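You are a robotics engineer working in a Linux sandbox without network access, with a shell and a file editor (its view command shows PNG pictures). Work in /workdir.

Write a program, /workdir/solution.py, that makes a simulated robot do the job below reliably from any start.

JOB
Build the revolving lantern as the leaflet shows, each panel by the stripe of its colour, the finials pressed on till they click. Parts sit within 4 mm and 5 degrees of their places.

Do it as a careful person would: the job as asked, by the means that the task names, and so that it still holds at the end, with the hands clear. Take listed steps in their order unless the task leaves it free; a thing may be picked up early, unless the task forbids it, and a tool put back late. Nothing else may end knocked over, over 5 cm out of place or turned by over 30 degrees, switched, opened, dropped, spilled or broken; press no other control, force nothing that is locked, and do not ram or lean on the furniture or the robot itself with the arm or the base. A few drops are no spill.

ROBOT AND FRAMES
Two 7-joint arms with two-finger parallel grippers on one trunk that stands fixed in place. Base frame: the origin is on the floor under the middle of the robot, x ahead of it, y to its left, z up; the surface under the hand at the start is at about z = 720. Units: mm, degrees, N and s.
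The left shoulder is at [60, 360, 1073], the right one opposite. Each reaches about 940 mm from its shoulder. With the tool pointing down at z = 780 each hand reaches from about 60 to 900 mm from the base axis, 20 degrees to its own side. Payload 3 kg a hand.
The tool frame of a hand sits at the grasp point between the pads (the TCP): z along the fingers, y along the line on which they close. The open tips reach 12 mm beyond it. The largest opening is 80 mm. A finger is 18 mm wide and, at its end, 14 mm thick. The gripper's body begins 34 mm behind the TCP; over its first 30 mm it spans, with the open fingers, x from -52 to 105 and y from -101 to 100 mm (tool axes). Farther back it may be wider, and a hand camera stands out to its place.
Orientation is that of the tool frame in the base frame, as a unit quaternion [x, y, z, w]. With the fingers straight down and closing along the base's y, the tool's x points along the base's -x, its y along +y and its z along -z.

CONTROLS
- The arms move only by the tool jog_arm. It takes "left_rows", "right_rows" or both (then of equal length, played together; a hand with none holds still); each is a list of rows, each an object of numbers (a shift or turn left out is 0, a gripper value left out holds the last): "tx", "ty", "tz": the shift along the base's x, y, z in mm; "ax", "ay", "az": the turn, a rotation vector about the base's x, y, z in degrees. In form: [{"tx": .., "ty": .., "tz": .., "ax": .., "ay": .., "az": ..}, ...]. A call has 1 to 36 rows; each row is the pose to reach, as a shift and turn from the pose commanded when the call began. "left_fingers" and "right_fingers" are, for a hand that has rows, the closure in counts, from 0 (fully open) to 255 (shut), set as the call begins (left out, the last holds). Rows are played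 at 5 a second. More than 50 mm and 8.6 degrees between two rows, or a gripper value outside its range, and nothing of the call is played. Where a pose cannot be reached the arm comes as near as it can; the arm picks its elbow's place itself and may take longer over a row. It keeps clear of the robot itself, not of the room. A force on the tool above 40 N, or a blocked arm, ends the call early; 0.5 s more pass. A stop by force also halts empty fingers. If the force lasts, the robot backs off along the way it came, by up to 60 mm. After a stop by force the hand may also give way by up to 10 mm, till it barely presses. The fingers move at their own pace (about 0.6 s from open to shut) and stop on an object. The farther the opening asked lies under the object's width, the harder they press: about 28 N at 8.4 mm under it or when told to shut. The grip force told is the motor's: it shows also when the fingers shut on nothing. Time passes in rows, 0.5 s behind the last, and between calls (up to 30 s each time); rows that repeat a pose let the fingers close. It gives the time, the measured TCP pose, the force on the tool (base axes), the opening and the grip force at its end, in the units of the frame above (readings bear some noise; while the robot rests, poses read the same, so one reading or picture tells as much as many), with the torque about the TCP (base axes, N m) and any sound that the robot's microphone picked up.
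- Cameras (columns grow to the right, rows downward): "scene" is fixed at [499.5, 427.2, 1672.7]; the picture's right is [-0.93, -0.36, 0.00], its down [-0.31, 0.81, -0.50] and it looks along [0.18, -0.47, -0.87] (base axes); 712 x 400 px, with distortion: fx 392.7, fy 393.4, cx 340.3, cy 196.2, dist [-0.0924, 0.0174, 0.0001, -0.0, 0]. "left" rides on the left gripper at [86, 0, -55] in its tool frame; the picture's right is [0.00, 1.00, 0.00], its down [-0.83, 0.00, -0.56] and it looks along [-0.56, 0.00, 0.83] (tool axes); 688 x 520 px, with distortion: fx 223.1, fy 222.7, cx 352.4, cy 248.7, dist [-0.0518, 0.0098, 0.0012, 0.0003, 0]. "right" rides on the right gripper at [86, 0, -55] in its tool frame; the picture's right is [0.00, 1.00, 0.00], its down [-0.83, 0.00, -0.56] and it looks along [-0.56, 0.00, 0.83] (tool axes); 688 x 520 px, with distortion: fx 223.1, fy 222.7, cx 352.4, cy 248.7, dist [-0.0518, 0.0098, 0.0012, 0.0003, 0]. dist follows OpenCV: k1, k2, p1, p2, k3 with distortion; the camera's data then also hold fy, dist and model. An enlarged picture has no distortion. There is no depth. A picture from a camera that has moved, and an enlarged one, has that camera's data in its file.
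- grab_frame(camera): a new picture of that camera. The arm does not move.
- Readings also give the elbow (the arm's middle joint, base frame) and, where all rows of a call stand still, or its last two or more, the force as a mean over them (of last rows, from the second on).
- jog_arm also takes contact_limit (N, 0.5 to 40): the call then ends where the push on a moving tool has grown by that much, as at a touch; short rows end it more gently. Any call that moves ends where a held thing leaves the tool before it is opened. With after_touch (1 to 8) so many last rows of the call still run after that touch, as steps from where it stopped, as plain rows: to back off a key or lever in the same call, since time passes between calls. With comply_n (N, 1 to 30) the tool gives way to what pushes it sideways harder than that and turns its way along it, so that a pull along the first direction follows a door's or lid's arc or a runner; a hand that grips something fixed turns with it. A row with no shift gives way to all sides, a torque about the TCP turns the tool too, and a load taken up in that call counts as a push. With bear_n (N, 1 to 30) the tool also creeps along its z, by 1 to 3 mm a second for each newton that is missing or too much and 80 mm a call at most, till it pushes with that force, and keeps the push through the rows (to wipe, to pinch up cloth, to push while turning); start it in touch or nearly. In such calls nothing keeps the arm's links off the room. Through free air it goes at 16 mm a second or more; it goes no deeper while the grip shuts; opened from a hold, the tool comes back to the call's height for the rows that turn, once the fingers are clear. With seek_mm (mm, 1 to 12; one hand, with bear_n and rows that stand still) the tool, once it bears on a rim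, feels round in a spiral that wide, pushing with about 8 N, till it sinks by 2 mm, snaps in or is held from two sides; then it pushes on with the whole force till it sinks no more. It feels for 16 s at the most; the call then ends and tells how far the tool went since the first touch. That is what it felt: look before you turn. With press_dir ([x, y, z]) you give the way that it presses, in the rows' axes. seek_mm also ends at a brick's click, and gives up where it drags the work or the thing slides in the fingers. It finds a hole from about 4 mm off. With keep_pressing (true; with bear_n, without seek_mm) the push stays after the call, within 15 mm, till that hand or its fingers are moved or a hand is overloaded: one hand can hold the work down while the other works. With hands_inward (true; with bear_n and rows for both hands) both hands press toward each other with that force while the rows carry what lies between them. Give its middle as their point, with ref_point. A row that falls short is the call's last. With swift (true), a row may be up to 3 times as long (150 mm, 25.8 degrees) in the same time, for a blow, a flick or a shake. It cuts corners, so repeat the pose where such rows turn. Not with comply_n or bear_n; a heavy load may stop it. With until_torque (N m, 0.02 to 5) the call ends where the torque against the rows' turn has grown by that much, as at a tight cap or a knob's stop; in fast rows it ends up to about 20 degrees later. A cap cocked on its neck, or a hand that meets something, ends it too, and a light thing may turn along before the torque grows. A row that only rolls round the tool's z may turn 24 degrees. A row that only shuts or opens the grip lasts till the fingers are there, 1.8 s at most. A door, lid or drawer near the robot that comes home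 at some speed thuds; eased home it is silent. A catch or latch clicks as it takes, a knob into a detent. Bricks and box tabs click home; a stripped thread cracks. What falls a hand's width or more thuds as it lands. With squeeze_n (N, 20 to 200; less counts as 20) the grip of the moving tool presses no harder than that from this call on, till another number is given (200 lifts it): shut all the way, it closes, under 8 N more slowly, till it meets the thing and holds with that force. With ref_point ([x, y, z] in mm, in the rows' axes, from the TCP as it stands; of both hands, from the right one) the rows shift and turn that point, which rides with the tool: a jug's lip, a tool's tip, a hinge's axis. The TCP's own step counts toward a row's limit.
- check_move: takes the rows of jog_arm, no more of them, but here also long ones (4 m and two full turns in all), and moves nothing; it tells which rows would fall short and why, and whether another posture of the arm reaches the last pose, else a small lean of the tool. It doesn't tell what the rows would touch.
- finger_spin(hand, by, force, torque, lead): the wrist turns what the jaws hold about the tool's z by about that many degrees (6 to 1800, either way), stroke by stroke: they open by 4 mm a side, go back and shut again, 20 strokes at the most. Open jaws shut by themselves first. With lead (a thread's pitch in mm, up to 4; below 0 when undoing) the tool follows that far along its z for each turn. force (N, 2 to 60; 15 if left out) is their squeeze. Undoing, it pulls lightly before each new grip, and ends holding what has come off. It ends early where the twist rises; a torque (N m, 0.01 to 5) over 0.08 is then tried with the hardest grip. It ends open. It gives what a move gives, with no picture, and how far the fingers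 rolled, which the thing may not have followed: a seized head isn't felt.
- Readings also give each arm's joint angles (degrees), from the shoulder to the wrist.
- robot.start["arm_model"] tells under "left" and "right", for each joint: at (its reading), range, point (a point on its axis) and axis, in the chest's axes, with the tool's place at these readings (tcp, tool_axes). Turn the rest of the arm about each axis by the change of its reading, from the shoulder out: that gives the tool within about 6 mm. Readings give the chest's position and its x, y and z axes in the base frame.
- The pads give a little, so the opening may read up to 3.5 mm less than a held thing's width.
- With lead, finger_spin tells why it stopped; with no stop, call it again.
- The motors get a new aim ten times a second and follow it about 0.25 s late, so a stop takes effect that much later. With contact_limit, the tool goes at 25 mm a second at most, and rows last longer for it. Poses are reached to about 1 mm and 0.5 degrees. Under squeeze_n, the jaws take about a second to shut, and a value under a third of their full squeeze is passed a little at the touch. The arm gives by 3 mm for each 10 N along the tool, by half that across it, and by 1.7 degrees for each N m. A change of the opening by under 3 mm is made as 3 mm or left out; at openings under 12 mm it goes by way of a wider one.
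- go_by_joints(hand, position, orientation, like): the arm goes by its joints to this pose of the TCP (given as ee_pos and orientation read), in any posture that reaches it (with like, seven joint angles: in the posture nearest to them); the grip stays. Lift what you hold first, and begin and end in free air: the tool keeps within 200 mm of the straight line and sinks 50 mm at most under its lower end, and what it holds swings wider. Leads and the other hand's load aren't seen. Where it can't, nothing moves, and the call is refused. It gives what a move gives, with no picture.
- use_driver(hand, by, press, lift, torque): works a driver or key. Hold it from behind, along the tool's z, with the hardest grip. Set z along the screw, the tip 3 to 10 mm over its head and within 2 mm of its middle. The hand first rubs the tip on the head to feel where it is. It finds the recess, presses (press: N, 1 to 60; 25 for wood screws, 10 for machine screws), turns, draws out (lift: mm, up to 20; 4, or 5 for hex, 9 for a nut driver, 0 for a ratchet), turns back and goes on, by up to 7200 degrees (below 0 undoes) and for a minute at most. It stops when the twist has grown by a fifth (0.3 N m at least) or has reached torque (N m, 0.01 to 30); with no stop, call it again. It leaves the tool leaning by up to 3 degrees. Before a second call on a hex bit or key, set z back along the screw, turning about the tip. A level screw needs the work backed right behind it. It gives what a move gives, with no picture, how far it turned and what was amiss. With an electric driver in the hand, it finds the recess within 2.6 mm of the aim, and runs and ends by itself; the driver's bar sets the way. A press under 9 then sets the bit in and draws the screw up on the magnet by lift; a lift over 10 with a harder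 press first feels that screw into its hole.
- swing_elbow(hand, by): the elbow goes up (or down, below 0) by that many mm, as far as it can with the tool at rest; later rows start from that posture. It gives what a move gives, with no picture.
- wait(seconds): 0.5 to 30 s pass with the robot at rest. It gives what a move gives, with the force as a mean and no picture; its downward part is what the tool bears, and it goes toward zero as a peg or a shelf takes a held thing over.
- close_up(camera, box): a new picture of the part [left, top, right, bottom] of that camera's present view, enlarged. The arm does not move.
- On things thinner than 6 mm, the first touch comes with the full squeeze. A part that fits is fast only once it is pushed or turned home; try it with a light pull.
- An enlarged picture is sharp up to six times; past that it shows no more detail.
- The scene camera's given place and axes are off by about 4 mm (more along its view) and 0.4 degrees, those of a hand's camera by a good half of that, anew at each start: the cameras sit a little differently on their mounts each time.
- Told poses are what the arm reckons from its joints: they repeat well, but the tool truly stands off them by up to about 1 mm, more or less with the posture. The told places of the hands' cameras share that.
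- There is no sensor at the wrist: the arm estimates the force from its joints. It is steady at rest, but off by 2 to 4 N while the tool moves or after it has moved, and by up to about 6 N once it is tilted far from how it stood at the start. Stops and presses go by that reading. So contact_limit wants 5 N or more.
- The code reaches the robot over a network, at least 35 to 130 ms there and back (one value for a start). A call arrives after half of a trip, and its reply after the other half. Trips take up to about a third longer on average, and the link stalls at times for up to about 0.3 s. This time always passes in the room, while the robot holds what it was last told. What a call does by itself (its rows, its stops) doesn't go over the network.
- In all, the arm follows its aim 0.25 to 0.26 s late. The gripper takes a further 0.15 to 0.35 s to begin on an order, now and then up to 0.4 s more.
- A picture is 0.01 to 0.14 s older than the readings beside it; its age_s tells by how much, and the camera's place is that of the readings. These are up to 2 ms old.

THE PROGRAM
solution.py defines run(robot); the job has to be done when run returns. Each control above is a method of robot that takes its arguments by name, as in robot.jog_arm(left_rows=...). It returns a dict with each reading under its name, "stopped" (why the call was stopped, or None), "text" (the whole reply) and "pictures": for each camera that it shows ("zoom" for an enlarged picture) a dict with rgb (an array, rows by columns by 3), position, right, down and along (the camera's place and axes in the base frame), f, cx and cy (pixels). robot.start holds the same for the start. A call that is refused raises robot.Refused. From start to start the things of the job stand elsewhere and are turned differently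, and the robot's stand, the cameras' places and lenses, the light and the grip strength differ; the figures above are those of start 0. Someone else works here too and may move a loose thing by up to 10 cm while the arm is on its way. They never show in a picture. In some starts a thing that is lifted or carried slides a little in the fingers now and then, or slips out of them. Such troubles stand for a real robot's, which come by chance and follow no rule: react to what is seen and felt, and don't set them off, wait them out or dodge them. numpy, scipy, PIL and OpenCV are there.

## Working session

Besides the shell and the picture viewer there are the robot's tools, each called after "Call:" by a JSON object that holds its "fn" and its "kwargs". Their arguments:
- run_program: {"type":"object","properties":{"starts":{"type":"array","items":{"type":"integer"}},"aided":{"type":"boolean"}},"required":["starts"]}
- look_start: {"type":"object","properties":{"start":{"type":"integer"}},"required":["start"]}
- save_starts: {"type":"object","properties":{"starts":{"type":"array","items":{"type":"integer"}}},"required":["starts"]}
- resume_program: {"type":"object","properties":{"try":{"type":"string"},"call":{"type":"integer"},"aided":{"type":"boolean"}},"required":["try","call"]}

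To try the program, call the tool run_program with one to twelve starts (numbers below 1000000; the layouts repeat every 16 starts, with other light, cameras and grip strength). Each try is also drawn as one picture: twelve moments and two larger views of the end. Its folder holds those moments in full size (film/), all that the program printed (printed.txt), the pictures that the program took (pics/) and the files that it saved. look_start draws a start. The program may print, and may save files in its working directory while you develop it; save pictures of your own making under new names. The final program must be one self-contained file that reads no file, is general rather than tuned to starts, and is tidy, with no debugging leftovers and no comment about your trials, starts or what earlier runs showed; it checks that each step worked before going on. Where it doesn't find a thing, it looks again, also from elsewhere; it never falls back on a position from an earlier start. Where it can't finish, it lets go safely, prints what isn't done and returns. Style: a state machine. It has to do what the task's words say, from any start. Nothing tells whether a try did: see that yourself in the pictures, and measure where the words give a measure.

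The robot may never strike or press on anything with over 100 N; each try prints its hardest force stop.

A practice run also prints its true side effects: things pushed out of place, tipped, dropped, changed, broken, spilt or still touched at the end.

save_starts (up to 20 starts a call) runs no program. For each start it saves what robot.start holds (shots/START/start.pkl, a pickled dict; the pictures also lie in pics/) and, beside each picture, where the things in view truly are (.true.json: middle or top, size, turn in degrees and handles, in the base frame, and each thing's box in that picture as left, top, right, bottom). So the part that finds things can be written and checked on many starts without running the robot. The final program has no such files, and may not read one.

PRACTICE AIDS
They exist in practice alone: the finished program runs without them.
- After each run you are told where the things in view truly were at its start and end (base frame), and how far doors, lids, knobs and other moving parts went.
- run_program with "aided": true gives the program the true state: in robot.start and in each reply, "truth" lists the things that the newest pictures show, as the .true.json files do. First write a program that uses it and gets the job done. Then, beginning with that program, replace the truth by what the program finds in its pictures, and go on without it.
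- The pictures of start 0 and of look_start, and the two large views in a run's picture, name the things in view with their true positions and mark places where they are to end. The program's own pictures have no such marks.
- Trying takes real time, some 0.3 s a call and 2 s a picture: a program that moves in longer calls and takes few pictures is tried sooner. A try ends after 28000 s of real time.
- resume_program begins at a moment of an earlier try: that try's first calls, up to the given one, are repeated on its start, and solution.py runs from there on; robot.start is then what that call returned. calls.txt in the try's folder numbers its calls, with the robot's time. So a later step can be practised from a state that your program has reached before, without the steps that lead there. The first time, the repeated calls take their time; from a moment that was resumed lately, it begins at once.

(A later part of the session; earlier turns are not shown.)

```bash
cd /workdir; ls runs/043_start126/ runs/043_start126/pics | head -30; ls runs/043_start126/ov | head -20; sed -n 108,175p runs/043_start126/log.txt | cut -c1-220; echo; sed -n 105,150p runs/043_start147/log.txt | cut -c1-250; echo; sed -n 208,256p runs/043_start114/log.txt | cut -c1-220
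```

```text
runs/043_start126/:
calls.txt
film
film.png
log.txt
ov
pics
printed.txt
replies.pkl
solution.py

runs/043_start126/pics:
000_left.json
000_left.png
000_right.json
000_right.png
000_scene.json
000_scene.png
001_zoom.json
001_zoom.png
002_zoom.json
002_zoom.png
006_zoom.json
006_zoom.png
008_zoom.json
008_zoom.png
009_zoom.json
009_zoom.png
012_zoom.json
012_zoom.png
1000_found.jpg
1003_confirm.jpg
1013_found.jpg
1016_confirm.jpg
1026_found.jpg
1029_confirm.jpg
1039_found.jpg
1042_confirm.jpg
1052_found.jpg
1055_confirm.jpg
1066_found.jpg
1069_confirm.jpg
1079_found.jpg
1082_confirm.jpg
1092_found.jpg
1095_confirm.jpg
1105_found.jpg
1108_confirm.jpg
1118_found.jpg
1121_confirm.jpg
#171 find finial [660.9 -84.9 740.1] tilt 91 score 0.71 quality 0.75
#180 find tea light [ 718.  -401.4  748.5] tilt 0 score 0.42 quality 0.42
#180 find tea light [ 693.4 -624.7  736.4] tilt 1 score 0.36 quality 0.43
#180 site drag 0 worst inf
#180 site drag 15 worst 22.39
#180 site drag 30 worst 8.27
#180 site drag 44 worst 5.86
#180 task finial [-150.7  -89.9   12.1] tilt 0 right c2.2 to [-182.3  139.8    1. ] tilt 0 z [ -0.   -0.1 -10. ] [  0.   0. -10.] t=293 real=929 cpu=48
#182 confirm quality 0.83 moved [0.3 0.1 0.9]
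#184 grip width 16.40
#191 aside finial [-182.3  140.1   13.2] tilt 0 q 0.83 off [-0.2  0.1 -0.4]
#191 task finial [-116.1  -79.6    8.1] tilt 87 right c20.1 to [-182.5 -160.2    3.6] tilt 19 z [-1.2  0.2 -9.9] [ 6.2 -6.2 -4.8] t=320 real=989 cpu=53
#193 confirm quality 0.81 moved [1.4 0.2 1.2]
#195 grip width 16.40
#202 aside finial [-184.2 -157.8   13. ] tilt 0 q 0.76 off [-1.9  2.5 -3. ]
#202 task finial [-149.4   94.8    8.3] tilt 91 right c22.6 to [-182.4   69.8    3.6] tilt 19 z [-1.5  1.  -9.8] [ 8.4 -2.3 -4.8] t=347 real=1057 cpu=60
#204 elbow by 27.10 left 3.94
#205 confirm quality 0.78 moved [ 0.8 -0.3 -0.3]
#207 grip width 16.40
#214 aside finial [-185.5   71.4   13.2] tilt 0 q 0.75 off [-3.4  1.7 -2.9]
#214 task finial [-103.5   45.6    8.8] tilt 87 right c11.7 to [-169.9    9.8    9.1] tilt 87 z [  0.5   0.3 -10. ] [ -0.5   0.  -10. ] t=377 real=1140 cpu=66
#216 confirm quality 0.81 moved [ 0.1 -0.2 -0.6]
#218 grip width 16.40
#225 aside finial [-177.5    8.8    8.9] tilt 87 q 0.81 off [ 3.7 -6.5 -0.6]
#225 task finial [-177.5    8.8    8.9] tilt 87 left c11.1 to [-72.2 399.8   2.3] tilt 8 z [ 4.1 -2.  -8.9] [-2.  -7.6 -6.2] t=407 real=1209 cpu=73
#228 confirm quality 0.78 moved [-0.8  0.6  0.9]
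#230 grip width 16.40
   #231 jog_arm stopped=stopped in row 5 (left hand): the held thing left the tool; the comman heard=None
#231 PRINT Trouble: a finial has slipped out of the fingers.
#231 recover
#243 find finial [-183.5    7.6   48.8] tilt 87 quality 0.15
#243 find finial [-176.9    8.     7.2] tilt 85 score 0.76 quality 0.81
#243 found finial [-176.9    8.     7.2] tilt 85 q 0.81
#252 around post [-144.1  200.8   78.2] tilt 0 q 0.76 n 2
#252 around post [-143.9  251.6   79.3] tilt 0 q 0.75 n 2
#252 around tea light [ -91.3 -223.4   16.5] tilt 0 q 0.46 n 2
#252 around finial [-181.1  140.1   12.1] tilt 0 q 0.90 n 2
#252 around finial [-183.7 -159.5   12.1] tilt 0 q 0.90 n 2
#252 around finial [-184.7   71.1   12.3] tilt 0 q 0.89 n 2
#252 around finial [-177.     6.8    6.9] tilt 85 q 0.85 n 2
#252 task finial [-176.9    8.     7.2] tilt 85 left c13.6 to [-72.2 399.8   1.1] tilt 0 z [ 7.6 -3.  -5.7] [-1.3 -4.8 -8.7] t=463 real=1372 cpu=83
#257 confirm quality 0.84 moved [-1.1 -0.6  0.8]
#259 grip width 16.40
#262 elbow by 25.42 left 4.61
#267 aside finial [-70.6 401.6  13.7] tilt 0 q 0.84 off [1.7 2.1 0. ]
#267 task base [ 0.1 -0.  14. ] tilt 0 right c0.9 to [-44.   0.   0.] tilt 0 z [ 1.7  0.  -9.9] [ 1.7  0.  -9.9] t=506 real=1459 cpu=84
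#270 confirm quality 0.72 moved [-0.5  0.3  0.3]
#273 push off [-56.6  -0.8   1. ] way [-43.6  -0.3  -0. ]
#279 task tea light [-117.  -444.9    4.6] tilt 1 right c2.5 to [-41.8  31.1  22.2] tilt 0 z [ -0.1  -0.1 -10. ] [  0.   0. -10.] t=531 real=1523 cpu=88
#281 confirm quality 0.52 moved [ 0.6 -0.  -0.3]
#283 grip width 32.90
#289 gauge q 0.25 fq 0.70 own [-1.7  0.2 -0.7 -0.3  2.7  0. ] whole [-0.1 -0.4  0.1  0. ] slid 0.00
#289 PRINT Trouble: the tea light isn't in the hand as it should be.
#289 recover
#296 gauge q 0.24 fq 0.71 own [-2.3  1.1 -0.6 -0.5  1.9 -0.1] whole [ 0.3  0.   0.1 -0.2] slid 0.00
#296 PRINT Trouble: the tea light isn't in the hand as it should be.
#296 recover
#303 gauge q 0.28 fq 0.76 own [-1.4 -0.1 -0.6  0.2  0.5  0.1] whole [-0.1 -0.6  0.2  0.1] slid 0.00
#307 gauge q 0.30 fq 0.75 own [ 0.4 -0.6 -0.2 -0.2 -0.2 -0.1] whole [ 0.  -0.  -0.1 -0.1] slid 0.00
#310 lined off [-0.3 -0.   1.1] turn [-0.1  0.  -0. ]
#313 gauge q 0.35 fq 0.74 own [-0.5  0.3  0.1  0.1 -0.1 -0. ] whole [ 0.   0.   0.2 -0.1] slid 0.00
#313 enter depth 4.47
#314 lower left [0.2 0.6 0. ]
#318 gauge q 0.49 fq 0.73 own [-0.2  0.3 -0.2 -0.1 -0.1  0.2] whole [-0.1  0.2  0.1  0.1] slid 0.02
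#318 inspect off 0.36 turned 0.16 at [-0.1 31.3 21.8]
#326 elbow by 25.65 left 7.02
#329 around crown [  0.8 270.8  10.6] tilt 0 q 0.77 n 2
#329 around post [-144.6  200.9   77.9] tilt 0 q 0.78 n 2

#238 enter depth 5.68
#240 lower left [0.3 0.1 0.5]
#244 gauge q 0.73 fq 0.71 own [ 0.1  0.3 -0.4  0.5 -0.4  0.2] whole [-0.2 -0.1  0.3  0. ] slid 0.00
#244 inspect off 0.54 turned 0.63 at [0.5 0.8 6.6]
#244 task carousel [-175.8 -376.6   34.1] tilt 0 right c0.7 to [-40.3   0.5  72.8] tilt 0 z [ -0.   0. -10.] [ -0.   0. -10.] t=486 real=1476 cpu=123
#247 confirm quality 0.72 moved [ 1.2 -0.6 -0.4]
#249 grip width 11.90
   #251 jog_arm stopped=stopped in row 7 (right hand): the held thing left the tool; the comma heard=thud
#251 PRINT Trouble: a carousel has slipped out of the fingers.
#251 recover
#260 find carousel [ -74.1 -216.8  185. ] tilt 3 quality 0.00
#260 find carousel [-102.7 -281.8   20.2] tilt 179 score 0.95 quality 0.72
#260 found carousel [-102.7 -281.8   20.2] tilt 179 q 0.72
#268 around red panel [ -50.1 -362.1   58.7] tilt 5 q 0.84 n 2
#268 around red panel [ -33.5 -173.2   56.6] tilt 18 q 0.83 n 2
#268 around yellow panel [ -34.5 -413.6   56.5] tilt 18 q 0.82 n 1
#268 around yellow panel [ -49.7 -225.    58.6] tilt 5 q 0.75 n 2
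#268 around carousel [-103.1 -282.5   19.8] tilt 179 q 0.77 n 2
#268 around finial [-184.1 -218.4   12.9] tilt 2 q 0.80 n 2
#268 around finial [-184.7 -158.9   13. ] tilt 1 q 0.78 n 2
#268 unblock
#268 task carousel [-102.7 -281.8   20.2] tilt 179 right c29.5 to [-183.  -333.1   29.5] tilt 90 z [ 4.9  0.2 -8.7] [ 0.   8.7 -5. ] t=517 real=1569 cpu=127
#270 confirm quality 0.70 moved [-0.7 -0.   1.5]
   #271 jog_arm stopped=stopped in row 6 (right hand): the force on the tool changed by as muc heard=None
#271 PRINT Trouble: the fingers met something on the way to a carousel.
#271 recover
#277 elbow by 23.13 left 6.00
#283 find carousel [-102.2 -282.5   19.7] tilt 179 quality 0.69
#283 found carousel [-102.2 -282.5   19.7] tilt 179 q 0.69
#291 around red panel [ -49.8 -362.6   58.5] tilt 5 q 0.87 n 2
#291 around red panel [ -33.3 -173.3   56.5] tilt 18 q 0.88 n 2
#291 around yellow panel [ -34.  -413.7   56.5] tilt 18 q 0.78 n 1
#291 around yellow panel [ -49.5 -225.3   58.7] tilt 5 q 0.77 n 2
#291 around carousel [-102.7 -282.8   19.4] tilt 179 q 0.73 n 2
#291 around finial [-183.9 -218.7   12.8] tilt 2 q 0.81 n 2
#291 around finial [-184.6 -159.2   12.8] tilt 1 q 0.83 n 2
#291 unblock
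#291 task carousel [-102.2 -282.5   19.7] tilt 179 right c32.7 to [-183.1 -373.1   29.5] tilt 90 z [ 4.9  0.2 -8.7] [ 0.   8.7 -5. ] t=554 real=1645 cpu=132
#294 confirm quality 0.66 moved [-0.8  0.6  1.8]
   #295 jog_arm stopped=stopped in row 6 (right hand): the force on the tool changed by as muc heard=None
#295 PRINT Trouble: the fingers met something on the way to a carousel.
#295 recover
#308 find carousel [-102.  -282.6   19.7] tilt 180 quality 0.68
#308 found carousel [-102.  -282.6   19.7] tilt 180 q 0.68
#316 around red panel [ -50.  -362.6   58.3] tilt 5 q 0.86 n 2
#316 around red panel [ -33.6 -173.4   56.3] tilt 18 q 0.87 n 2

   #500 jog_arm stopped=None heard=snap
#500 press clicked True depth 10.58
#502 task finial [-181.6  130.2   13.4] tilt 0 left c0.4 to [-87.8  57.9 156.7] tilt 0 z [  0.   0. -10.] [  0.   0. -10.] t=790 real=2350 cpu=77
#505 confirm quality 0.85 moved [-0.5  0.6  0.4]
#507 grip width 16.70
   #509 jog_arm stopped=stopped in row 7 (left hand): the held thing left the tool; the comman heard=thud
#509 PRINT Trouble: a finial has slipped out of the fingers.
#509 recover
#518 find finial [-88.3  58.1 209. ] tilt 0 quality 0.00
#518 find finial [-118.    -6.9    1.1] tilt 0 score 0.92 quality 0.00
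#518 find finial [-123.     8.1   41.3] tilt 0 score 0.90 quality 0.00
#518 find finial [-125.8   23.1   37.3] tilt 87 score 0.50 quality 0.00
#518 find finial [-108.3    5.6   -2.9] tilt 87 score 0.46 quality 0.00
#518 find finial [-133.7   62.5  165.6] tilt 88 score 0.44 quality 0.20
#518 find finial [-103.3  -11.9   -2.9] tilt 87 score 0.35 quality 0.00
#532 find finial [-87.4  58.3 205.7] tilt 88 quality 0.16
#532 find finial [-115.1    2.9    6.7] tilt 89 score 0.82 quality 0.84
#532 found finial [-115.1    2.9    6.7] tilt 89 q 0.84
#540 around finial [-181.2  -90.    13. ] tilt 1 q 0.75 n 1
#540 around finial [-115.2    3.7    7.5] tilt 87 q 0.79 n 1
#540 task finial [-181.7  -89.5   12.8] tilt 0 left c0.7 to [-87.8  57.9 156.7] tilt 0 z [ -0.   0. -10.] [  0.   0. -10.] t=859 real=2801 cpu=401
#543 confirm quality 0.84 moved [-0.1  0.1  0.5]
#545 grip width 16.60
#551 gauge q 0.82 fq 0.71 own [-1.   0.7  0.5 -0.7 -0.3 -0.1] whole [ 2.2  0.5 -0.6 -0.3] slid 0.00
#555 gauge q 0.82 fq 0.72 own [ 0.3 -0.1 -0.1 -0.1  0.1  0.1] whole [ 0.  -0.  -0.1  0. ] slid 0.00
#558 lined off [0.3 0.2 1.3] turn [-0.1  0.2  0. ]
#561 gauge q 0.80 fq 0.73 own [ 1.8 -0.3 -1.1 -0.3 -0.7 -0.1] whole [ 1.4  0.1 -0.8  0. ] slid 0.00
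#561 enter depth 3.03
   #562 jog_arm stopped=None heard=snap
#562 press clicked True depth 10.96
#564 unblock
#564 PRINT Trouble: no finial can be brought to its place.
#564 recover
#574 find finial [-115.7    3.9    7.6] tilt 87 quality 0.78
#574 found finial [-115.7    3.9    7.6] tilt 87 q 0.78
#574 unblock
#574 PRINT Trouble: no finial can be brought to its place.
#574 recover
#583 find finial [-115.5    3.8    8.2] tilt 89 quality 0.68
#583 found finial [-115.5    3.8    8.2] tilt 89 q 0.68
#583 unblock
#583 PRINT Trouble: no finial can be brought to its place.
#583 recover
#592 find finial [-115.6    3.9    8.3] tilt 88 quality 0.68
#592 found finial [-115.6    3.9    8.3] tilt 88 q 0.68
#592 unblock
#592 PRINT Trouble: no finial can be brought to its place.
#592 finish
#594 PRINT Not in place: finial.
```

```bash
cd /workdir; cat src/d_vision.py; cat dev/replay.py
```

```text
# ----------------------------------------------------------------------------------------------
# Vision: things are sought by their colours, then measured by fitting their edges.
# ----------------------------------------------------------------------------------------------
BOARD_COLOUR = np.array([200.0, 180.0, 140.0])
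TRACE = np.arange(-24, 25)     # the samples across an edge
GRID_STEP = 2.5


def camera_pose(picture):
    axes = np.array([picture["right"], picture["down"], picture["along"]], float).T
    left, _, right = np.linalg.svd(axes)
    return pose(picture["position"], left @ right)


def ramp(values, low, high):
    return np.clip((values - low) / (high - low), 0, 1)


def colour_share(rgb, colour, board):
    """How far pixels have a colour, judged against the board's colour in the same camera."""
    logs = np.log((rgb + np.float32(4)) / (board + 4).astype(np.float32))
    light, red, yellow = logs[..., 0], logs[..., 0] - logs[..., 1], logs[..., 1] - logs[..., 2]
    if colour == DARK:
        return ramp(light, -0.5, -1.0)
    if colour == WHITE:
        return ramp(red + yellow, -0.07, -0.17) * ramp(light, -0.9, -0.5)
    if colour == RED:
        return ramp(red, 0.28, 0.48)
    if colour == YELLOW:
        return ramp(yellow, 0.45, 0.75) * ramp(red, 0.6, 0.4) * ramp(light, -1.7, -1.2)
    if colour == GOLD:
        return ramp(yellow, 0.35, 0.65)
    if colour == WOOD:
        return ramp(yellow, 0.13, 0.25) * ramp(yellow + 0.5 * light, 0.65, 0.4) * ramp(red, 0.6, 0.4)
    if colour == PALE:
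        return ramp(np.abs(red), 0.09, 0.05) * ramp(np.abs(yellow), 0.16, 0.1)
    return np.ones_like(light)


class View:
    """A picture, the camera's pose for it, and the parts of the robot that may hide things."""

    def __init__(self, picture, hand, blockers):
        self.hand, self.blockers = hand, blockers
        self.told = camera_pose(picture)
        self.pose = self.told @ hand.mount_error
        self.focus, self.centre = picture["f"], np.array([picture["cx"], picture["cy"]])
        self.rgb = cv2.GaussianBlur(np.asarray(picture["rgb"], np.uint8), (0, 0), 0.7)
        self.size = np.array(self.rgb.shape[1::-1])

    def project(self, points):
        """The pixels at which points show, and their depths."""
        local = (np.asarray(points) - self.pose[:3, 3]) @ self.pose[:3, :3]
        depth = np.maximum(local[..., 2], 1e-3)
        return self.centre + self.focus * local[..., :2] / depth[..., None], depth

    def shows(self, points, solids=(), border=4):
        pixels = self.project(points)[0]
        seen = ((pixels > border) & (pixels < self.size - border)).all(1)
        eye = self.pose[:3, 3]
        seen[seen] = ~hidden(eye, points[seen], self.blockers, 0.8)
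        seen[seen] = ~hidden(eye, points[seen], solids, -0.6)
        return seen

    def sample(self, pixels):
        pixels = np.clip(pixels, -1e4, 1e4).astype(np.float32)
        return cv2.remap(self.rgb, pixels, None, cv2.INTER_LINEAR,
                         borderMode=cv2.BORDER_REPLICATE).astype(np.float32)

    def open_pixels(self, solids):
        """A mask of the pixels that neither the robot nor these solids cover."""
        mask = np.ones(self.rgb.shape[:2], np.uint8)
        for solid in self.blockers + solids:
            pixels, depth = self.project(solid.outline(1.0))
            pixels = pixels[depth > 5]
            if len(pixels) > 2:
                cv2.fillConvexPoly(mask, cv2.convexHull(np.clip(pixels, -9e3, 9e3).astype(np.int32)), 0)
        return mask


class Trace:
    """What a view shows across the visible edgelets of a thing, out to a reach in mm."""

    def __init__(self, view, thing, solids, reach):
        self.view, self.thing = view, thing
        rows, eye = thing.kind.edges, view.pose[:3, 3]
        to_eye = apply(inverse(thing.pose), eye) - rows[:, :3]
        rows = rows[((rows[:, 6:9] * to_eye).sum(1) > 0) != ((rows[:, 9:12] * to_eye).sum(1) > 0)]
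        points = apply(thing.pose, rows[:, :3])
        seen = view.shows(points, solids)
        self.count, self.visible = int(seen.sum()), seen.mean() if len(seen) else 0.0
        if not self.count:
            return
        rows, self.points = rows[seen], points[seen]
        tangents, outward = rows[:, 3:6] @ thing.pose[:3, :3].T, rows[:, 12:15] @ thing.pose[:3, :3].T
        across = np.cross(tangents, self.points - eye)
        across *= np.where((across * outward).sum(1) < 0, -1, 1)[:, None]
        self.across = across / (np.linalg.norm(across, axis=1, keepdims=True) + 1e-9)
        pixels = view.project(self.points)[0]
        normals = self.across @ view.pose[:3, :2]
        normals /= np.linalg.norm(normals, axis=1, keepdims=True) + 1e-9
        moved = view.project(self.points + self.across)[0] - pixels
        self.grain = 1 / np.maximum((moved * normals).sum(1), 1e-3)       # mm to a pixel
        self.step = np.maximum(max(reach / 20, 0.13), 0.5 * self.grain)
        line = pixels[:, None] + normals[:, None] * np.outer(self.step / self.grain, TRACE)[..., None]
        along = normals[:, None, ::-1] * (1, -1)
        rgb = sum(view.sample(line + shift * along) for shift in (-3, -1, 1, 3)) / 4
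        shade = np.sqrt(rgb / 255)
        self.strength = np.linalg.norm(shade[:, 6:-2] - shade[:, 2:-6], axis=2)
        inside = np.ones_like(self.strength)
        for colour in set(rows[:, 15].astype(int)) - {ANY}:
            which = rows[:, 15] == colour
            inside[which] = colour_share(rgb[which, :-8], colour, view.hand.board_colour)
        self.evidence = self.strength ** 2 / (self.strength ** 2 + 0.035 ** 2) * (0.3 + 0.7 * inside)

    def match(self, reach):
        """For each edgelet, how far out the likeliest edge lies, and how clear it is."""
        before, middle, after = self.strength[:, :-2], self.strength[:, 1:-1], self.strength[:, 2:]
        places = np.outer(self.step, TRACE[5:-5])
        nearness = np.exp(-2 * (places / np.maximum(reach, 3 * self.grain)[:, None]) ** 2)
        peaks = self.evidence[:, 1:-1] * ((middle >= before) & (middle > after))
        best = np.arange(self.count), (peaks * np.sqrt(middle) * nearness).argmax(1)
        bend = np.minimum(before[best] - 2 * middle[best] + after[best], -1e-6)
        between_samples = np.clip(0.5 * (before[best] - after[best]) / bend, -0.5, 0.5)
        return places[best] + between_samples * self.step, peaks[best]

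    def agreement(self):
        """The share of the edgelets that lie on an edge in the picture."""
        offsets, clearness = self.match(1.0)
        return float(np.mean(clearness * np.exp(-0.5 * offsets ** 2 / (0.35 ** 2 + self.grain ** 2))))


class Freedom:
    """A shift and a turn that a fit may find, with the spread that is expected of each."""

    def __init__(self, spread):
        self.spread, self.value = np.maximum(np.array(spread, float), 1e-3), np.zeros(6)

    def motion(self):
        return pose(self.value[:3], turn(self.value[3:]))


class Fit:
    """Moves things and cameras, within the freedoms given, till their edges match the views."""

    def __init__(self, views, things, solids):
        self.views, self.things, self.solids, self.freedoms = views, things, solids, []
        for view in views:
            view.pose = view.told @ view.hand.mount_error
        self.starts = {item: item.pose for item in views + things}
        self.links = {item: [] for item in self.starts}

    def free(self, items, spread, frame=None):
        """Lets the items move as one in the axes of the frame, or each in its own."""
        freedom = Freedom(spread)
        self.freedoms.append(freedom)
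        for item in items:
            self.links[item].append((freedom, item.pose if frame is None else frame))
        return freedom

    def free_views(self, views, shift, spin):
        """Lets each place of a camera be off by itself."""
        while views:
            same = [view for view in views if distance(view.told, views[0].told) < 0.5]
            self.free(same, [shift] * 3 + [spin] * 3)
            views = [view for view in views if view not in same]

    def update(self):
        for item, links in self.links.items():
            item.pose = self.starts[item]
            for freedom, frame in links:
                item.pose = frame @ freedom.motion() @ inverse(frame) @ item.pose

    def values(self):
        return np.concatenate([freedom.value for freedom in self.freedoms])

    def adopt(self, values):
        for freedom, value in zip(self.freedoms, values.reshape(-1, 6).copy()):
            freedom.value = value
        self.update()

    def traces(self, reach, things=None, views=None):
        """The traces of the things; the first thing's edges are kept out of those of the others."""
        solids = self.solids + [solid for thing in self.things for solid in thing.solids()]
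        halo = [Solid(solid.frame, solid.half + 2.0, solid.is_round) for solid in self.things[0].solids()]
        traces = [Trace(view, thing, solids + halo * (thing is not self.things[0]), reach)
                  for view in views or self.views for thing in things or self.things]
        return [trace for trace in traces if trace.count > 3]

    def rates(self, trace, freedoms):
        """How far each edgelet moves outward for a unit of each of the freedoms' values."""
        rates = np.zeros((trace.count, len(freedoms), 6))
        for item, sign in ((trace.thing, 1), (trace.view, -1)):
            for freedom, frame in self.links[item]:
                if freedom in freedoms:
                    moments = np.radians(np.cross(trace.points - frame[:3, 3], trace.across))
                    rates[:, freedoms.index(freedom)] += sign * np.hstack(
                        [trace.across @ frame[:3, :3], moments @ frame[:3, :3]])
        return rates.reshape(trace.count, -1)

    def search(self, freedom, reach, things=None, views=None):
        """Tries many values of one freedom, ever nearer to the best, and keeps that one."""
        traces = self.traces(reach, things, views)
        if not traces:
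            return
        rates = np.vstack([self.rates(trace, [freedom]) / trace.step[:, None] for trace in traces])
        evidence = np.vstack([trace.evidence for trace in traces]).astype(np.float32)
        skip = 1 + len(rates) // 300
        rates, evidence = rates[::skip].astype(np.float32), np.pad(evidence[::skip], ((0, 0), (9, 9)))
        stiffness = rates.T @ rates / len(rates) / 9 ** 2 + np.diag(1 / freedom.spread ** 2)
        random, rows = np.random.default_rng(0), np.arange(len(rates))[:, None]
        shape, best = np.linalg.cholesky(np.linalg.inv(stiffness)).T, np.zeros((1, 6))
        for scale, blur, keep in ((1, 2.5, 24), (0.4, 1.8, 12), (0.2, 1.2, 6), (0.1, 0.8, 1)):
            trials = best[random.integers(len(best), size=500)]
            trials = np.vstack([best, trials + scale * random.normal(size=(500, 6)) @ shape])
            places = rates @ trials.T.astype(np.float32) + evidence.shape[1] / 2
            smooth = cv2.GaussianBlur(evidence, (15, 1), blur)
            scores = smooth[rows, np.clip(places, 0, smooth.shape[1] - 1).astype(int)].mean(0)
            scores -= 0.004 * (((trials + freedom.value) / freedom.spread) ** 2).sum(1)
            best = trials[np.argsort(-scores)[:keep]]
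        freedom.value = freedom.value + best[0]
        self.update()

    def refine(self, reaches=(2.5, 1.5, 1.0), things=None):
        """Draws the edgelets onto the nearest edges, by robust least squares."""
        spreads = np.concatenate([freedom.spread for freedom in self.freedoms])
        for reach in reaches:
            traces = self.traces(reach, things)
            if not traces:
                return
            rates = np.vstack([self.rates(trace, self.freedoms) for trace in traces])
            offsets, weights = np.hstack([trace.match(reach) for trace in traces])
            grain = np.concatenate([trace.grain for trace in traces])
            weights *= np.concatenate([np.full(trace.count, min(1, 50 / trace.count))
                                       for trace in traces]) / (0.15 ** 2 + (0.5 * grain) ** 2)
            values = self.values()
            change = np.zeros_like(values)
            for share in (1.0, 0.6, 0.4, 0.3):
                misses = (offsets - rates @ change) / np.maximum(share * reach, 1.2 * grain)
                weighted = rates.T * weights / (1 + misses ** 2) ** 2
                change = np.linalg.solve(weighted @ rates + np.diag(spreads ** -2),
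                                         weighted @ offsets - values / spreads ** 2)
            self.adopt(values + change)

    def try_from(self, freedom, thing, frames, gain):
        """Fits a thing anew from other poses, and keeps the best if its quality gains so much."""
        def outcome(handicap=0.0):
            return self.quality(thing) - handicap, self.starts[thing], self.values()

        def adopt_best(outcomes):
            _, self.starts[thing], values = max(outcomes, key=lambda entry: entry[0])
            self.adopt(values)

        before, trials = outcome(), []
        for frame in frames:
            freedom.value = np.zeros(6)
            self.update()
            self.starts[thing] = self.starts[thing] @ inverse(thing.pose) @ frame
            self.update()
            self.search(freedom, 3.0, [thing])
            trials.append(outcome())
        if trials:
            adopt_best(trials)
            self.refine()
            self.tried = self.quality(thing) - before[0]  #dev
            adopt_best([before, outcome(gain)])

    def start_over(self, freedom, thing, spread):
        """Seeks a clearly better fit of a thing with a wider spread, and gives the quality."""
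        random, freedom.spread = np.random.default_rng(0), np.array(spread, float)
        quality, values, gain = self.quality(thing), self.values(), 0.1
        for count in range(30):
            freedom.value = freedom.value * (count % 2) + random.normal(size=6) * spread / (1 + count % 2)
            self.update()
            for reach in (14.0, 6.0):
                self.search(freedom, reach, [thing])
            self.refine()
            if self.quality(thing) > quality + gain:
                quality, values, gain = self.quality(thing), self.values(), 0.0
            self.adopt(values)
        return quality

    def quality(self, thing, views=None):
        """How well the thing's edges agree with the views: from 0 to 1."""
        traces = self.traces(1.0, [thing], views)
        seen = sum(trace.visible for trace in traces)
        return sum(trace.visible * trace.agreement() for trace in traces) / (seen + 0.05)


class ColourMap:
    """How far the views agree that a colour shows at the points of level grids over a region."""

    def __init__(self, views, covered, low, high):
        self.views, self.low = views, np.array(low, float)
        self.shape = tuple(np.ceil((np.array(high) - low) / GRID_STEP).astype(int))
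        self.masks = [view.open_pixels(covered) for view in views]
        self.levels = {}

    def warped(self, view, image, height):
        """An image of the view as it lies on the grid at a height."""
        grid = np.c_[(0, GRID_STEP, 0), (GRID_STEP, 0, 0), np.r_[self.low, height] - view.pose[:3, 3]]
        local = view.pose[:3, :3].T @ grid
        matrix = np.vstack([view.focus * local[:2] + np.outer(view.centre, local[2]), local[2]])
        flat = cv2.warpPerspective(image, matrix, self.shape[::-1],
                                   flags=cv2.INTER_LINEAR | cv2.WARP_INVERSE_MAP)
        depth = local[2, 2] + np.add.outer(local[2, 1] * np.arange(self.shape[0]),
                                           local[2, 0] * np.arange(self.shape[1]))
        return flat * (depth > 20)[..., None]

    def prepare(self, wanted):
        """Works out the grids for pairs of a colour and a height."""
        sums = {key: 0.0 for key in wanted if key not in self.levels}
        for colour in {colour for colour, _ in sums}:
            for view, mask in zip(self.views, self.masks):
                share = colour_share(view.rgb, colour, view.hand.board_colour)
                image = cv2.blur(np.dstack([share * mask, mask]).astype(np.float32), (3, 3))
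                for key in sums:
                    if key[0] == colour:
                        sums[key] = sums[key] + self.warped(view, image, key[1])
        self.levels.update({key: total[..., 0] / (total[..., 1] + 0.3) for key, total in sums.items()})

    def shown(self, rows, frame):
        """The mean share of some spots' colours, with the frame's origin at each grid point."""
        points = apply(frame, rows[:, :3])
        keys = [(int(colour), 4 * round(z / 4)) for colour, z in zip(rows[:, 3], points[:, 2])]
        self.prepare(keys)
        total = np.zeros(self.shape, np.float32)
        for key, offset in zip(keys, (points[:, :2] / GRID_STEP).round().astype(int)):
            here, there = (tuple(slice(max(0, sign * by), max(0, size + min(0, sign * by)))
                                 for by, size in zip(offset, self.shape)) for sign in (-1, 1))
            total[here] += self.levels[key][there]
        return total / len(rows)

    def candidates(self, kind, rests, heights, count):
        """The likeliest poses of a kind in one of its rests, best first, with their scores."""
        frames = []
        for rest, height in itertools.product(rests, heights):
            period = 360 / kind.turns if tilt_of(rest) < 1 else 360
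            stride = np.clip(400 / kind.radius, 3, 45)
            frames += [flat_pose(0, 0, height, yaw) @ rest for yaw in np.arange(0, period, stride)]
        self.prepare([(int(row[3]), 4 * round(apply(frame, row[:3])[2] / 4)) for frame in frames
                      for row in np.vstack([kind.inner, kind.outer])])
        best, which = np.zeros(self.shape, np.float32), np.zeros(self.shape, int)
        for i, frame in enumerate(frames):
            score = self.shown(kind.inner, frame) - 0.8 * self.shown(kind.outer, frame)
            which[score > best] = i
            best = np.maximum(best, score)
        found = []
        while len(found) < count and best.max() > 0.15:
            cell = np.unravel_index(best.argmax(), self.shape)
            place = np.r_[self.low + GRID_STEP * np.array(cell), 0]
            found.append((shifted(frames[which[cell]], place), float(best[cell])))
            cv2.circle(best, (int(cell[1]), int(cell[0])), round(14 / GRID_STEP), 0, -1)
        return found


import os;os.environ['OMP_NUM_THREADS']=os.environ['OPENBLAS_NUM_THREADS']='1'
import pickle,glob,sys,time,json,cv2,numpy as np
np.set_printoptions(suppress=True,precision=1,linewidth=200)
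class Stop(BaseException):pass
def records(run):
    f=open(f'/workdir/runs/{run}/replies.pkl','rb');out=[]
    try:
        while True:out.append(pickle.load(f))
    except EOFError:return out
class Replay:
    class Refused(Exception):pass
    def __init__(s,run,until):
        s.run=run;r=records(run);s.start=r[0];s.rec=r[1:];s.i=0;s.n=0;s.until=until;s.t=0;s.files=sorted(glob.glob(f'/workdir/runs/{run}/pics/*_zoom.png'),key=lambda f:int(f.split('/')[-1].split('_')[0]))
        k=sum(x[0]=='close_up' and not isinstance(x[2],str) for x in s.rec);s.files=s.files[len(s.files)-k:]
    def __getattr__(s,name):
        def f(**k):
            if s.n>=s.until or s.i>=len(s.rec):raise Stop()
            nm,kk,reply=s.rec[s.i];s.i+=1
            if nm!=name:print('diverged at',s.n,nm,name);raise Stop()
            if isinstance(reply,str):raise s.Refused(reply)
            s.n+=1;s.t=reply.get('time_s',s.t)
            if name=='close_up':reply['pictures']['zoom']['rgb']=cv2.imread(s.files.pop(0))[...,::-1].copy()
            return reply
        return f
def replay(run,until,note=None,fresh=False):
    """gives (job, namespace) as they were after call `until`"""
    src=open(f'/workdir/runs/{run}/solution.py').read();src=src[:src.index('import pickle as _pk')]
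    if fresh:src=''.join(open(f).read() for f in sorted(glob.glob('/workdir/src/*.py')))
    G={};exec(compile(src,'sol','exec'),G);G['print']=lambda *a:None
    if note:G['Scene'].note=note
    full=open(f'/workdir/runs/{run}/solution.py').read()
    if '\nKINDS=' in full:exec(full[full.index('\nKINDS='):],G)
    sp=f'/workdir/runs/{run}/state.pkl'
    if os.path.exists(sp):
        G['_pk']=pickle;exec(open('/workdir/dev/resume.py').read().replace('/workdir/states/*.pkl',sp).replace("_pk.dump(st,open('state.pkl','wb'))","pass"),G)
    if '\n_Job0=' in full:
        G['SEED']=int(open(f'/workdir/runs/{run}/seed').read());t=full[full.index('\n_Job0='):];exec(t[:t.index('\nSEED=')]+'\n'+t[t.index('\nWINDOW='):],G)
    job=G['Job'](Replay(run,until))
    try:job.run()
    except Stop:pass
    return job,G
```

```bash
cd /workdir; sed -n 175,215p runs/043_start126/log.txt | cut -c1-200; python - <<'E'
import cv2,numpy as np,glob
d='runs/043_start126/'
fs=[d+'ov/1000_found.jpg',d+'ov/1003_confirm.jpg',d+'ov/281_confirm.jpg',d+'pics/000_right.png']
ims=[cv2.imread(f) for f in fs if cv2.imread(f) is not None]
ims=[cv2.resize(i,(int(i.shape[1]*400/i.shape[0]),400)) for i in ims]
W=max(i.shape[1] for i in ims)
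a=np.hstack(ims)
if a.shape[1]>1800:
    a=np.vstack([np.pad(i,((0,0),(0,W-i.shape[1]),(0,0))) for i in ims])
cv2.imwrite('/tmp/a.png',a);print(a.shape)
E
ls runs/043_start126/ov | sort -n | head -40 | tr '\n' ' '; grep -n "TEA_LIGHT" src/c_parts.py; sed -n 1,171p src/h_skills.py
```

```text
#329 around post [-144.6  200.9   77.9] tilt 0 q 0.78 n 2
#329 around post [-144.5  251.2   78. ] tilt 0 q 0.77 n 2
#329 around tea light [ -91.6 -222.5   16.7] tilt 1 q 0.47 n 2
#329 around finial [-181.5  140.4   11.8] tilt 0 q 0.86 n 2
#329 around finial [-184.  -158.9   12.3] tilt 1 q 0.87 n 2
#329 around finial [-185.1   71.3   11.9] tilt 0 q 0.86 n 2
#329 task tea light [ -92.3 -221.7   16.7] tilt 0 right c3.9 to [-42.2 -31.6  23.1] tilt 0 z [ 2.5 -0.8 -9.7] [ 2.5  0.4 -9.7] t=619 real=1744 cpu=102
#332 confirm quality 0.33 moved [ 0.5  0.  -0.2]
#342 find tea light [ -91.5 -221.5   15.7] tilt 0 quality 0.51
#342 find tea light [ -91.5 -221.6   15.7] tilt 0 score 0.54 quality 0.51
#342 find tea light [ -78.3 -228.1   45.1] tilt 7 score 0.39 quality 0.12
#342 find tea light [ -89.9 -216.     4.7] tilt 127 score 0.36 quality 0.15
#342 find tea light [ -93.3 -231.     2.1] tilt 137 score 0.35 quality 0.21
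#342 find tea light [  22.8 -163.7   46.7] tilt 91 score 0.29 quality 0.06
#342 find tea light [ -97.6 -216.2    1.3] tilt 138 score 0.28 quality 0.20
#342 found tea light [ -91.5 -221.6   15.7] tilt 0 q 0.51
#342 task tea light [ -91.5 -221.6   15.7] tilt 0 right c3.2 to [-42.2 -31.6  23.1] tilt 0 z [ 3.3 -0.6 -9.4] [ 3.4  0.5 -9.4] t=644 real=1796 cpu=115
#345 confirm quality 0.31 moved [0.4 0.  0.7]
#355 find tea light [ -91.6 -221.8   16. ] tilt 0 quality 0.49
#355 find tea light [ -91.5 -221.7   15.7] tilt 0 score 0.58 quality 0.50
#355 find tea light [ -83.  -227.5   29.6] tilt 135 score 0.40 quality 0.15
#355 find tea light [ -91.6 -221.8    0.5] tilt 180 score 0.39 quality 0.34
#355 find tea light [ -91.7 -221.9    0.5] tilt 180 score 0.38 quality 0.34
#355 find tea light [  23.8 -164.5   46.5] tilt 88 score 0.35 quality 0.11
#355 find tea light [  14.9 -184.7   43.2] tilt 136 score 0.29 quality 0.08
#355 found tea light [ -91.5 -221.7   15.7] tilt 0 q 0.50
#355 task tea light [ -91.5 -221.7   15.7] tilt 0 right c3.1 to [-42.2 -31.6  23.1] tilt 0 z [ 3.3 -0.8 -9.4] [ 3.4  0.5 -9.4] t=679 real=1856 cpu=130
#358 confirm quality 0.31 moved [ 0.3 -0.1  0.6]
#368 find tea light [ -91.5 -221.7   16.2] tilt 0 quality 0.57
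#368 find tea light [ -91.5 -221.7   16.4] tilt 0 score 0.74 quality 0.57
#368 find tea light [ -91.7 -221.7    0.8] tilt 179 score 0.56 quality 0.40
#368 find tea light [  19.2 -178.4   46.6] tilt 92 score 0.52 quality 0.09
#368 find tea light [  24.2 -164.4   46.6] tilt 88 score 0.46 quality 0.12
#368 find tea light [ -78.8 -228.4   44.7] tilt 8 score 0.40 quality 0.12
#368 find tea light [   4.7 -162.6   46.8] tilt 89 score 0.39 quality 0.05
#368 found tea light [ -91.5 -221.7   16.2] tilt 0 q 0.57
#368 task tea light [ -91.5 -221.7   16.2] tilt 0 right c3.9 to [-42.2 -31.6  23.1] tilt 0 z [ 2.5 -0.4 -9.7] [ 2.5  0.4 -9.7] t=717 real=1922 cpu=143
#371 confirm quality 0.33 moved [0.4 0.2 0.4]
#381 find tea light [ -91.5 -221.7   15.9] tilt 1 quality 0.51
#381 find tea light [ -91.4 -221.7   16. ] tilt 1 score 0.63 quality 0.51
#381 find tea light [ -91.7 -221.8    0.3] tilt 179 score 0.49 quality 0.36
(1600, 1600, 3)
182_confirm.jpg 191_aside.jpg 193_confirm.jpg 202_aside.jpg 205_confirm.jpg 214_aside.jpg 216_confirm.jpg 225_aside.jpg 228_confirm.jpg 243_found.jpg 257_confirm.jpg 267_aside.jpg 270_confirm.jpg 281_confirm.jpg 289_gauge.jpg 296_gauge.jpg 303_gauge.jpg 307_gauge.jpg 313_gauge.jpg 318_gauge.jpg 332_confirm.jpg 342_found.jpg 345_confirm.jpg 355_found.jpg 358_confirm.jpg 368_found.jpg 371_confirm.jpg 381_found.jpg 384_confirm.jpg 394_found.jpg 397_confirm.jpg 407_found.jpg 410_confirm.jpg 421_found.jpg 424_confirm.jpg 434_found.jpg 437_confirm.jpg 447_found.jpg 450_confirm.jpg 460_found.jpg 305:TEA_LIGHT, SPINDLE, CAROUSEL = make_tea_light(), make_spindle(), make_carousel()
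# ----------------------------------------------------------------------------------------------
# Skills: gripping, measuring a held part against its seat, steering it, and letting go.
# ----------------------------------------------------------------------------------------------
TOUCH = 7.0                # N; the push at which a guarded move ends
GIVE = 4.5                 # how far short of its aim a light touch at the end leaves the tool
PRESS = 33.0               # N; the most that a finial is pressed with
PRESS_TRAVEL = 16.0        # beyond the touch; the arm gives by so much under a firm push
MOST_SLIDE = 28.0          # of a part in the fingers, or in its seat once it is let go
PLACE_SHIFT, PLACE_TURN = 4.0, 5.0


class Builder(Planner):
    """The planner, the lantern's seats and the single moves of the work."""

    def __init__(self, robot):
        super().__init__(robot)
        self.seats = lantern_seats()

    def lantern(self):
        return [self.base] + [seat.thing for seat in self.seats if seat.thing]

    def loose(self, kind):
        return [thing for thing in self.every(kind) if thing not in self.lantern()]

    def set_fingers(self, hand, opening):
        self.play(hand, [hand.aim], opening)

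    def reach(self, hand, thing, pick):
        """Comes down on a thing with open fingers."""
        self.glide(hand, [shifted(pick.tool, 14 * pick.way_out), pick.tool], step=8.0, contact_limit=TOUCH + 1)
        if distance(hand.pose, pick.tool) > GIVE:
            raise Trouble(f"the fingers met something on the way to a {thing.kind.name}")

    def grip(self, hand, thing, grip):
        """Closes the fingers on a thing; what has touched it may not stay as it is."""
        opening = hand.opening
        self.set_fingers(hand, 0.0)
        self.note("grip", thing, width=hand.opening)  #dev
        if not max(0.5, grip.width - 6) < hand.opening < grip.width + 2:
            self.set_fingers(hand, opening)
            raise Trouble(f"the fingers didn't close on a {thing.kind.name}")
        for other in (other for kind in PANELS for other in self.loose(kind) if other is not thing):
            other.in_doubt |= is_fallen_panel(other) and least_gap(other.skin(), thing.solids()) < 3
        hand.load, hand.hold, hand.grip_width = thing, inverse(grip.tool), hand.opening
        thing.views, thing.support, thing.sunk, thing.is_aside = [], None, 0.0, False

    def rise(self, hand, by, way=None):
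        """Lifts the hand, and tells whether nothing has held it back."""
        target = shifted(hand.aim, by * (rising(hand.aim) if way is None else way))
        return not self.glide(hand, [target], step=8.0, rest=0, contact_limit=2 * TOUCH)["stopped"]

    def let_go(self, hand, opening):
        self.set_fingers(hand, opening)
        hand.load = hand.hold = None
        self.rise(hand, PICK_RISE)

    def post_watcher(self, hand, points, lowest):
        """Brings the other hand to look at the points along the fingers' closing line.

        It leaves room for the hand to go down to the lowest pose. Gives the hands that see them."""
        watcher, path = self.other(hand), hand.arm.follow(hand.joints, [lowest])
        keep_off = hand.solids(margin=ARM_MARGIN)
        keep_off += hand.solids(lowest, path[-1], ARM_MARGIN) if path is not None else []
        top = shifted(hand.pose, 25 * UP)
        keep_off += hand.gripper(top) + [CAMERA_BODY.moved(top)] + hand.load.solids()
        aslant = 45 if hand.load.kind is FINIAL else 0

        def leaves_room():
            nearer = 8 * unit((watcher.pose - hand.pose)[:3, 3] * (1, 1, 0))
            return self.has_room(hand, shifted(lowest, nearer - PRESS_TRAVEL * UP))

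        if self.face(watcher, points, heading(hand.pose[:3, 1]) + aslant, 35, 230, alone=False,
                     suits=leaves_room, period=180 - 2 * aslant, keep_off=keep_off,
                     hidden_by=self.solids(hand.load) + hand.solids()):
            return [hand, watcher]
        self.travel(watcher, watcher.home, alone=False)
        return [hand]

    def gauge(self, thing, seat, lookers, holder=None):
        """Measures a part and the lantern around its seat in the same pictures.

        The lantern is placed as the first of the lookers reckons it. Gives the part's quality."""
        near = [guide.thing for guide in seat.guides] + self.every(CROWN) * (seat.kind is FINIAL)
        for guide in seat.guides:
            yaw = yaw_of(inverse(self.base.pose) @ guide.thing.pose)
            guide.thing.pose = self.base.pose @ guide.local @ flat_pose(0, 0, 0, np.clip(wrapped(yaw, 90), -4, 4))
        mouth = apply(seat.entry(self.base.pose), seat.kind.skin * (1, 1, 0))
        views = [self.picture(hand, np.vstack([mouth, thing.skin()]), 34) for hand in lookers]
        before, frame = self.base.pose, pose(mouth.mean(0))
        fit = Fit(views, [thing, self.base] + near, self.solids(thing, self.base, *near))
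        whole = fit.free([self.base] + near + [thing] * (holder is None), (1.2, 1.2, 0.6, 0.1, 0.1, 0.5), frame)
        plays = [fit.free([other], (0.3, 0.3, 0.3, 0.35, 0.35, 1.0 if other.kind is CROWN else 2.0))
                 for other in near]
        fit.search(whole, 3.0, [self.base] + near, views[:1])
        for view in views[1:]:
            fit.search(fit.free([view], (1.3, 1.3, 1.3, 0.08, 0.08, 0.08), frame), 4.0, [self.base] + near, [view])
        for other, play in zip(near, plays):
            fit.search(play, 4.0, [other])
        if holder:
            play, pitch = 1.5 if thing.kind.is_round else 0.6, min(2.5, thing.kind.radius / 15)
            own = fit.free([thing], (2.0, 1.0, 2.0, min(play, pitch), pitch, play), holder.pose)
        else:
            own = fit.free([thing], (1.5, 1.5, 1.5, 1.5, 1.5, 2.0), pose(thing.middle()))
        fit.search(own, 5.0, [thing])
        fit.refine()
        z0 = thing.pose[2, 3]  #dev
        place = seat.kind.twin(self.base.pose @ seat.local, thing.pose)
        slides = np.arange(3.0, min(MOST_SLIDE, thing.pose[2, 3] - place[2, 3] + 1.5), 3.0)
        fit.try_from(own, thing, [shifted(thing.pose, -slide * UP) for slide in slides], 0.04)
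        g1 = getattr(fit, "tried", 0)  #dev
        fit.try_from(own, thing, [place] * (holder is None), -0.01)
        self.tried = (g1, getattr(fit, "tried", 0), thing.pose[2, 3] - z0)  #dev
        quality = fit.quality(thing)
        if quality < GOOD_FIT + 0.1:
            quality = fit.start_over(own, thing, (4, 1, 5, 1.5, 10, 1.5) if holder else (5, 5, 5, 4, 4, 4))
        for other in self.lantern():
            if other not in fit.things:
                other.pose = self.base.pose @ inverse(before) @ other.pose
        frame_quality = max(fit.quality(other) for other in [self.base] + near)
        self.note("gauge", thing, views=views, things=fit.things, q=quality, fq=frame_quality, own=own.value, whole=whole.value[[0, 1, 2, 5]], slid=float(self.tried[2]))  #dev
        if frame_quality < (SURE_FIT + 0.04 if np.linalg.norm(whole.value) > 3 else GOOD_FIT):
            raise LanternMoved("the lantern isn't where it was")
        if holder:
            holder.hold = inverse(holder.pose) @ thing.pose
        return quality

    def find_lantern(self):
        """Finds the base anew, and takes it that the parts on it have moved along."""
        before, parts = self.base.pose, self.lantern()[1:]
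        hand = min(self.hands, key=lambda hand: (hand.load is not None, abs(hand.arm.shoulder[1] - before[1, 3])))
        top = self.region((-80, 80), (-80, 80), BASE_HEIGHT)
        views = self.tour([(hand, [top], azimuth, 45, 300) for azimuth in (180, 180 - 55 * hand.arm.side)])
        if not views or self.measure(self.base, views, (4, 4, 0.3, 0.05, 0.05, 2), (14.0, 5.0)) < GOOD_FIT:
            self.base.pose = before
            self.seek(self.base)
        self.base.pose, self.base.in_doubt = BASE.twin(self.base.pose, before), False
        for part in parts:
            part.pose = self.base.pose @ inverse(before) @ part.pose

    def steer(self, hand, goal, **options):
        """Brings the held part to a pose, turning it only if its tilt or yaw is truly off."""
        thing = hand.load
        goal = thing.kind.twin(goal, thing.pose)
        if angle_between(goal, thing.pose) > 0.55:
            target = goal @ inverse(thing.pose) @ hand.aim
        else:
            target = shifted(hand.aim, goal[:3, 3] - thing.pose[:3, 3])
        return self.glide(hand, [target], **options)

    def slide(self, hand, position, **options):
        """Shifts the held part's origin to a position without turning it."""
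        return self.glide(hand, [shifted(hand.aim, position - hand.load.pose[:3, 3])], **options)

    def push_down(self, hand, by):
        """Presses down by so much at most, and tells whether a click has been heard."""
        self.glide(hand, [shifted(hand.aim, -by * UP)], step=1.5, rest=2, contact_limit=PRESS)
        return "snap" in self.heard or "click" in self.heard

    def depth_in(self, thing, seat):
        """How far the highest point of a part's underside is past its seat's entry."""
        underside = apply(thing.pose, thing.kind.skin * (1, 1, 0))
        return seat.entry(self.base.pose)[2, 3] - underside[:, 2].max()

    def misfit(self, seat, thing):
        """How far a part is from its place, as a share of the shift or the turn that is allowed."""
        place = seat.kind.twin(self.base.pose @ seat.local, thing.pose)
        self.off = (float(np.linalg.norm(apply(place, seat.kind.middle) - thing.middle())), angle_between(place, thing.pose))  #dev
        return max(np.linalg.norm(apply(place, seat.kind.middle) - thing.middle()) / PLACE_SHIFT,
                   angle_between(place, thing.pose) / PLACE_TURN)
```

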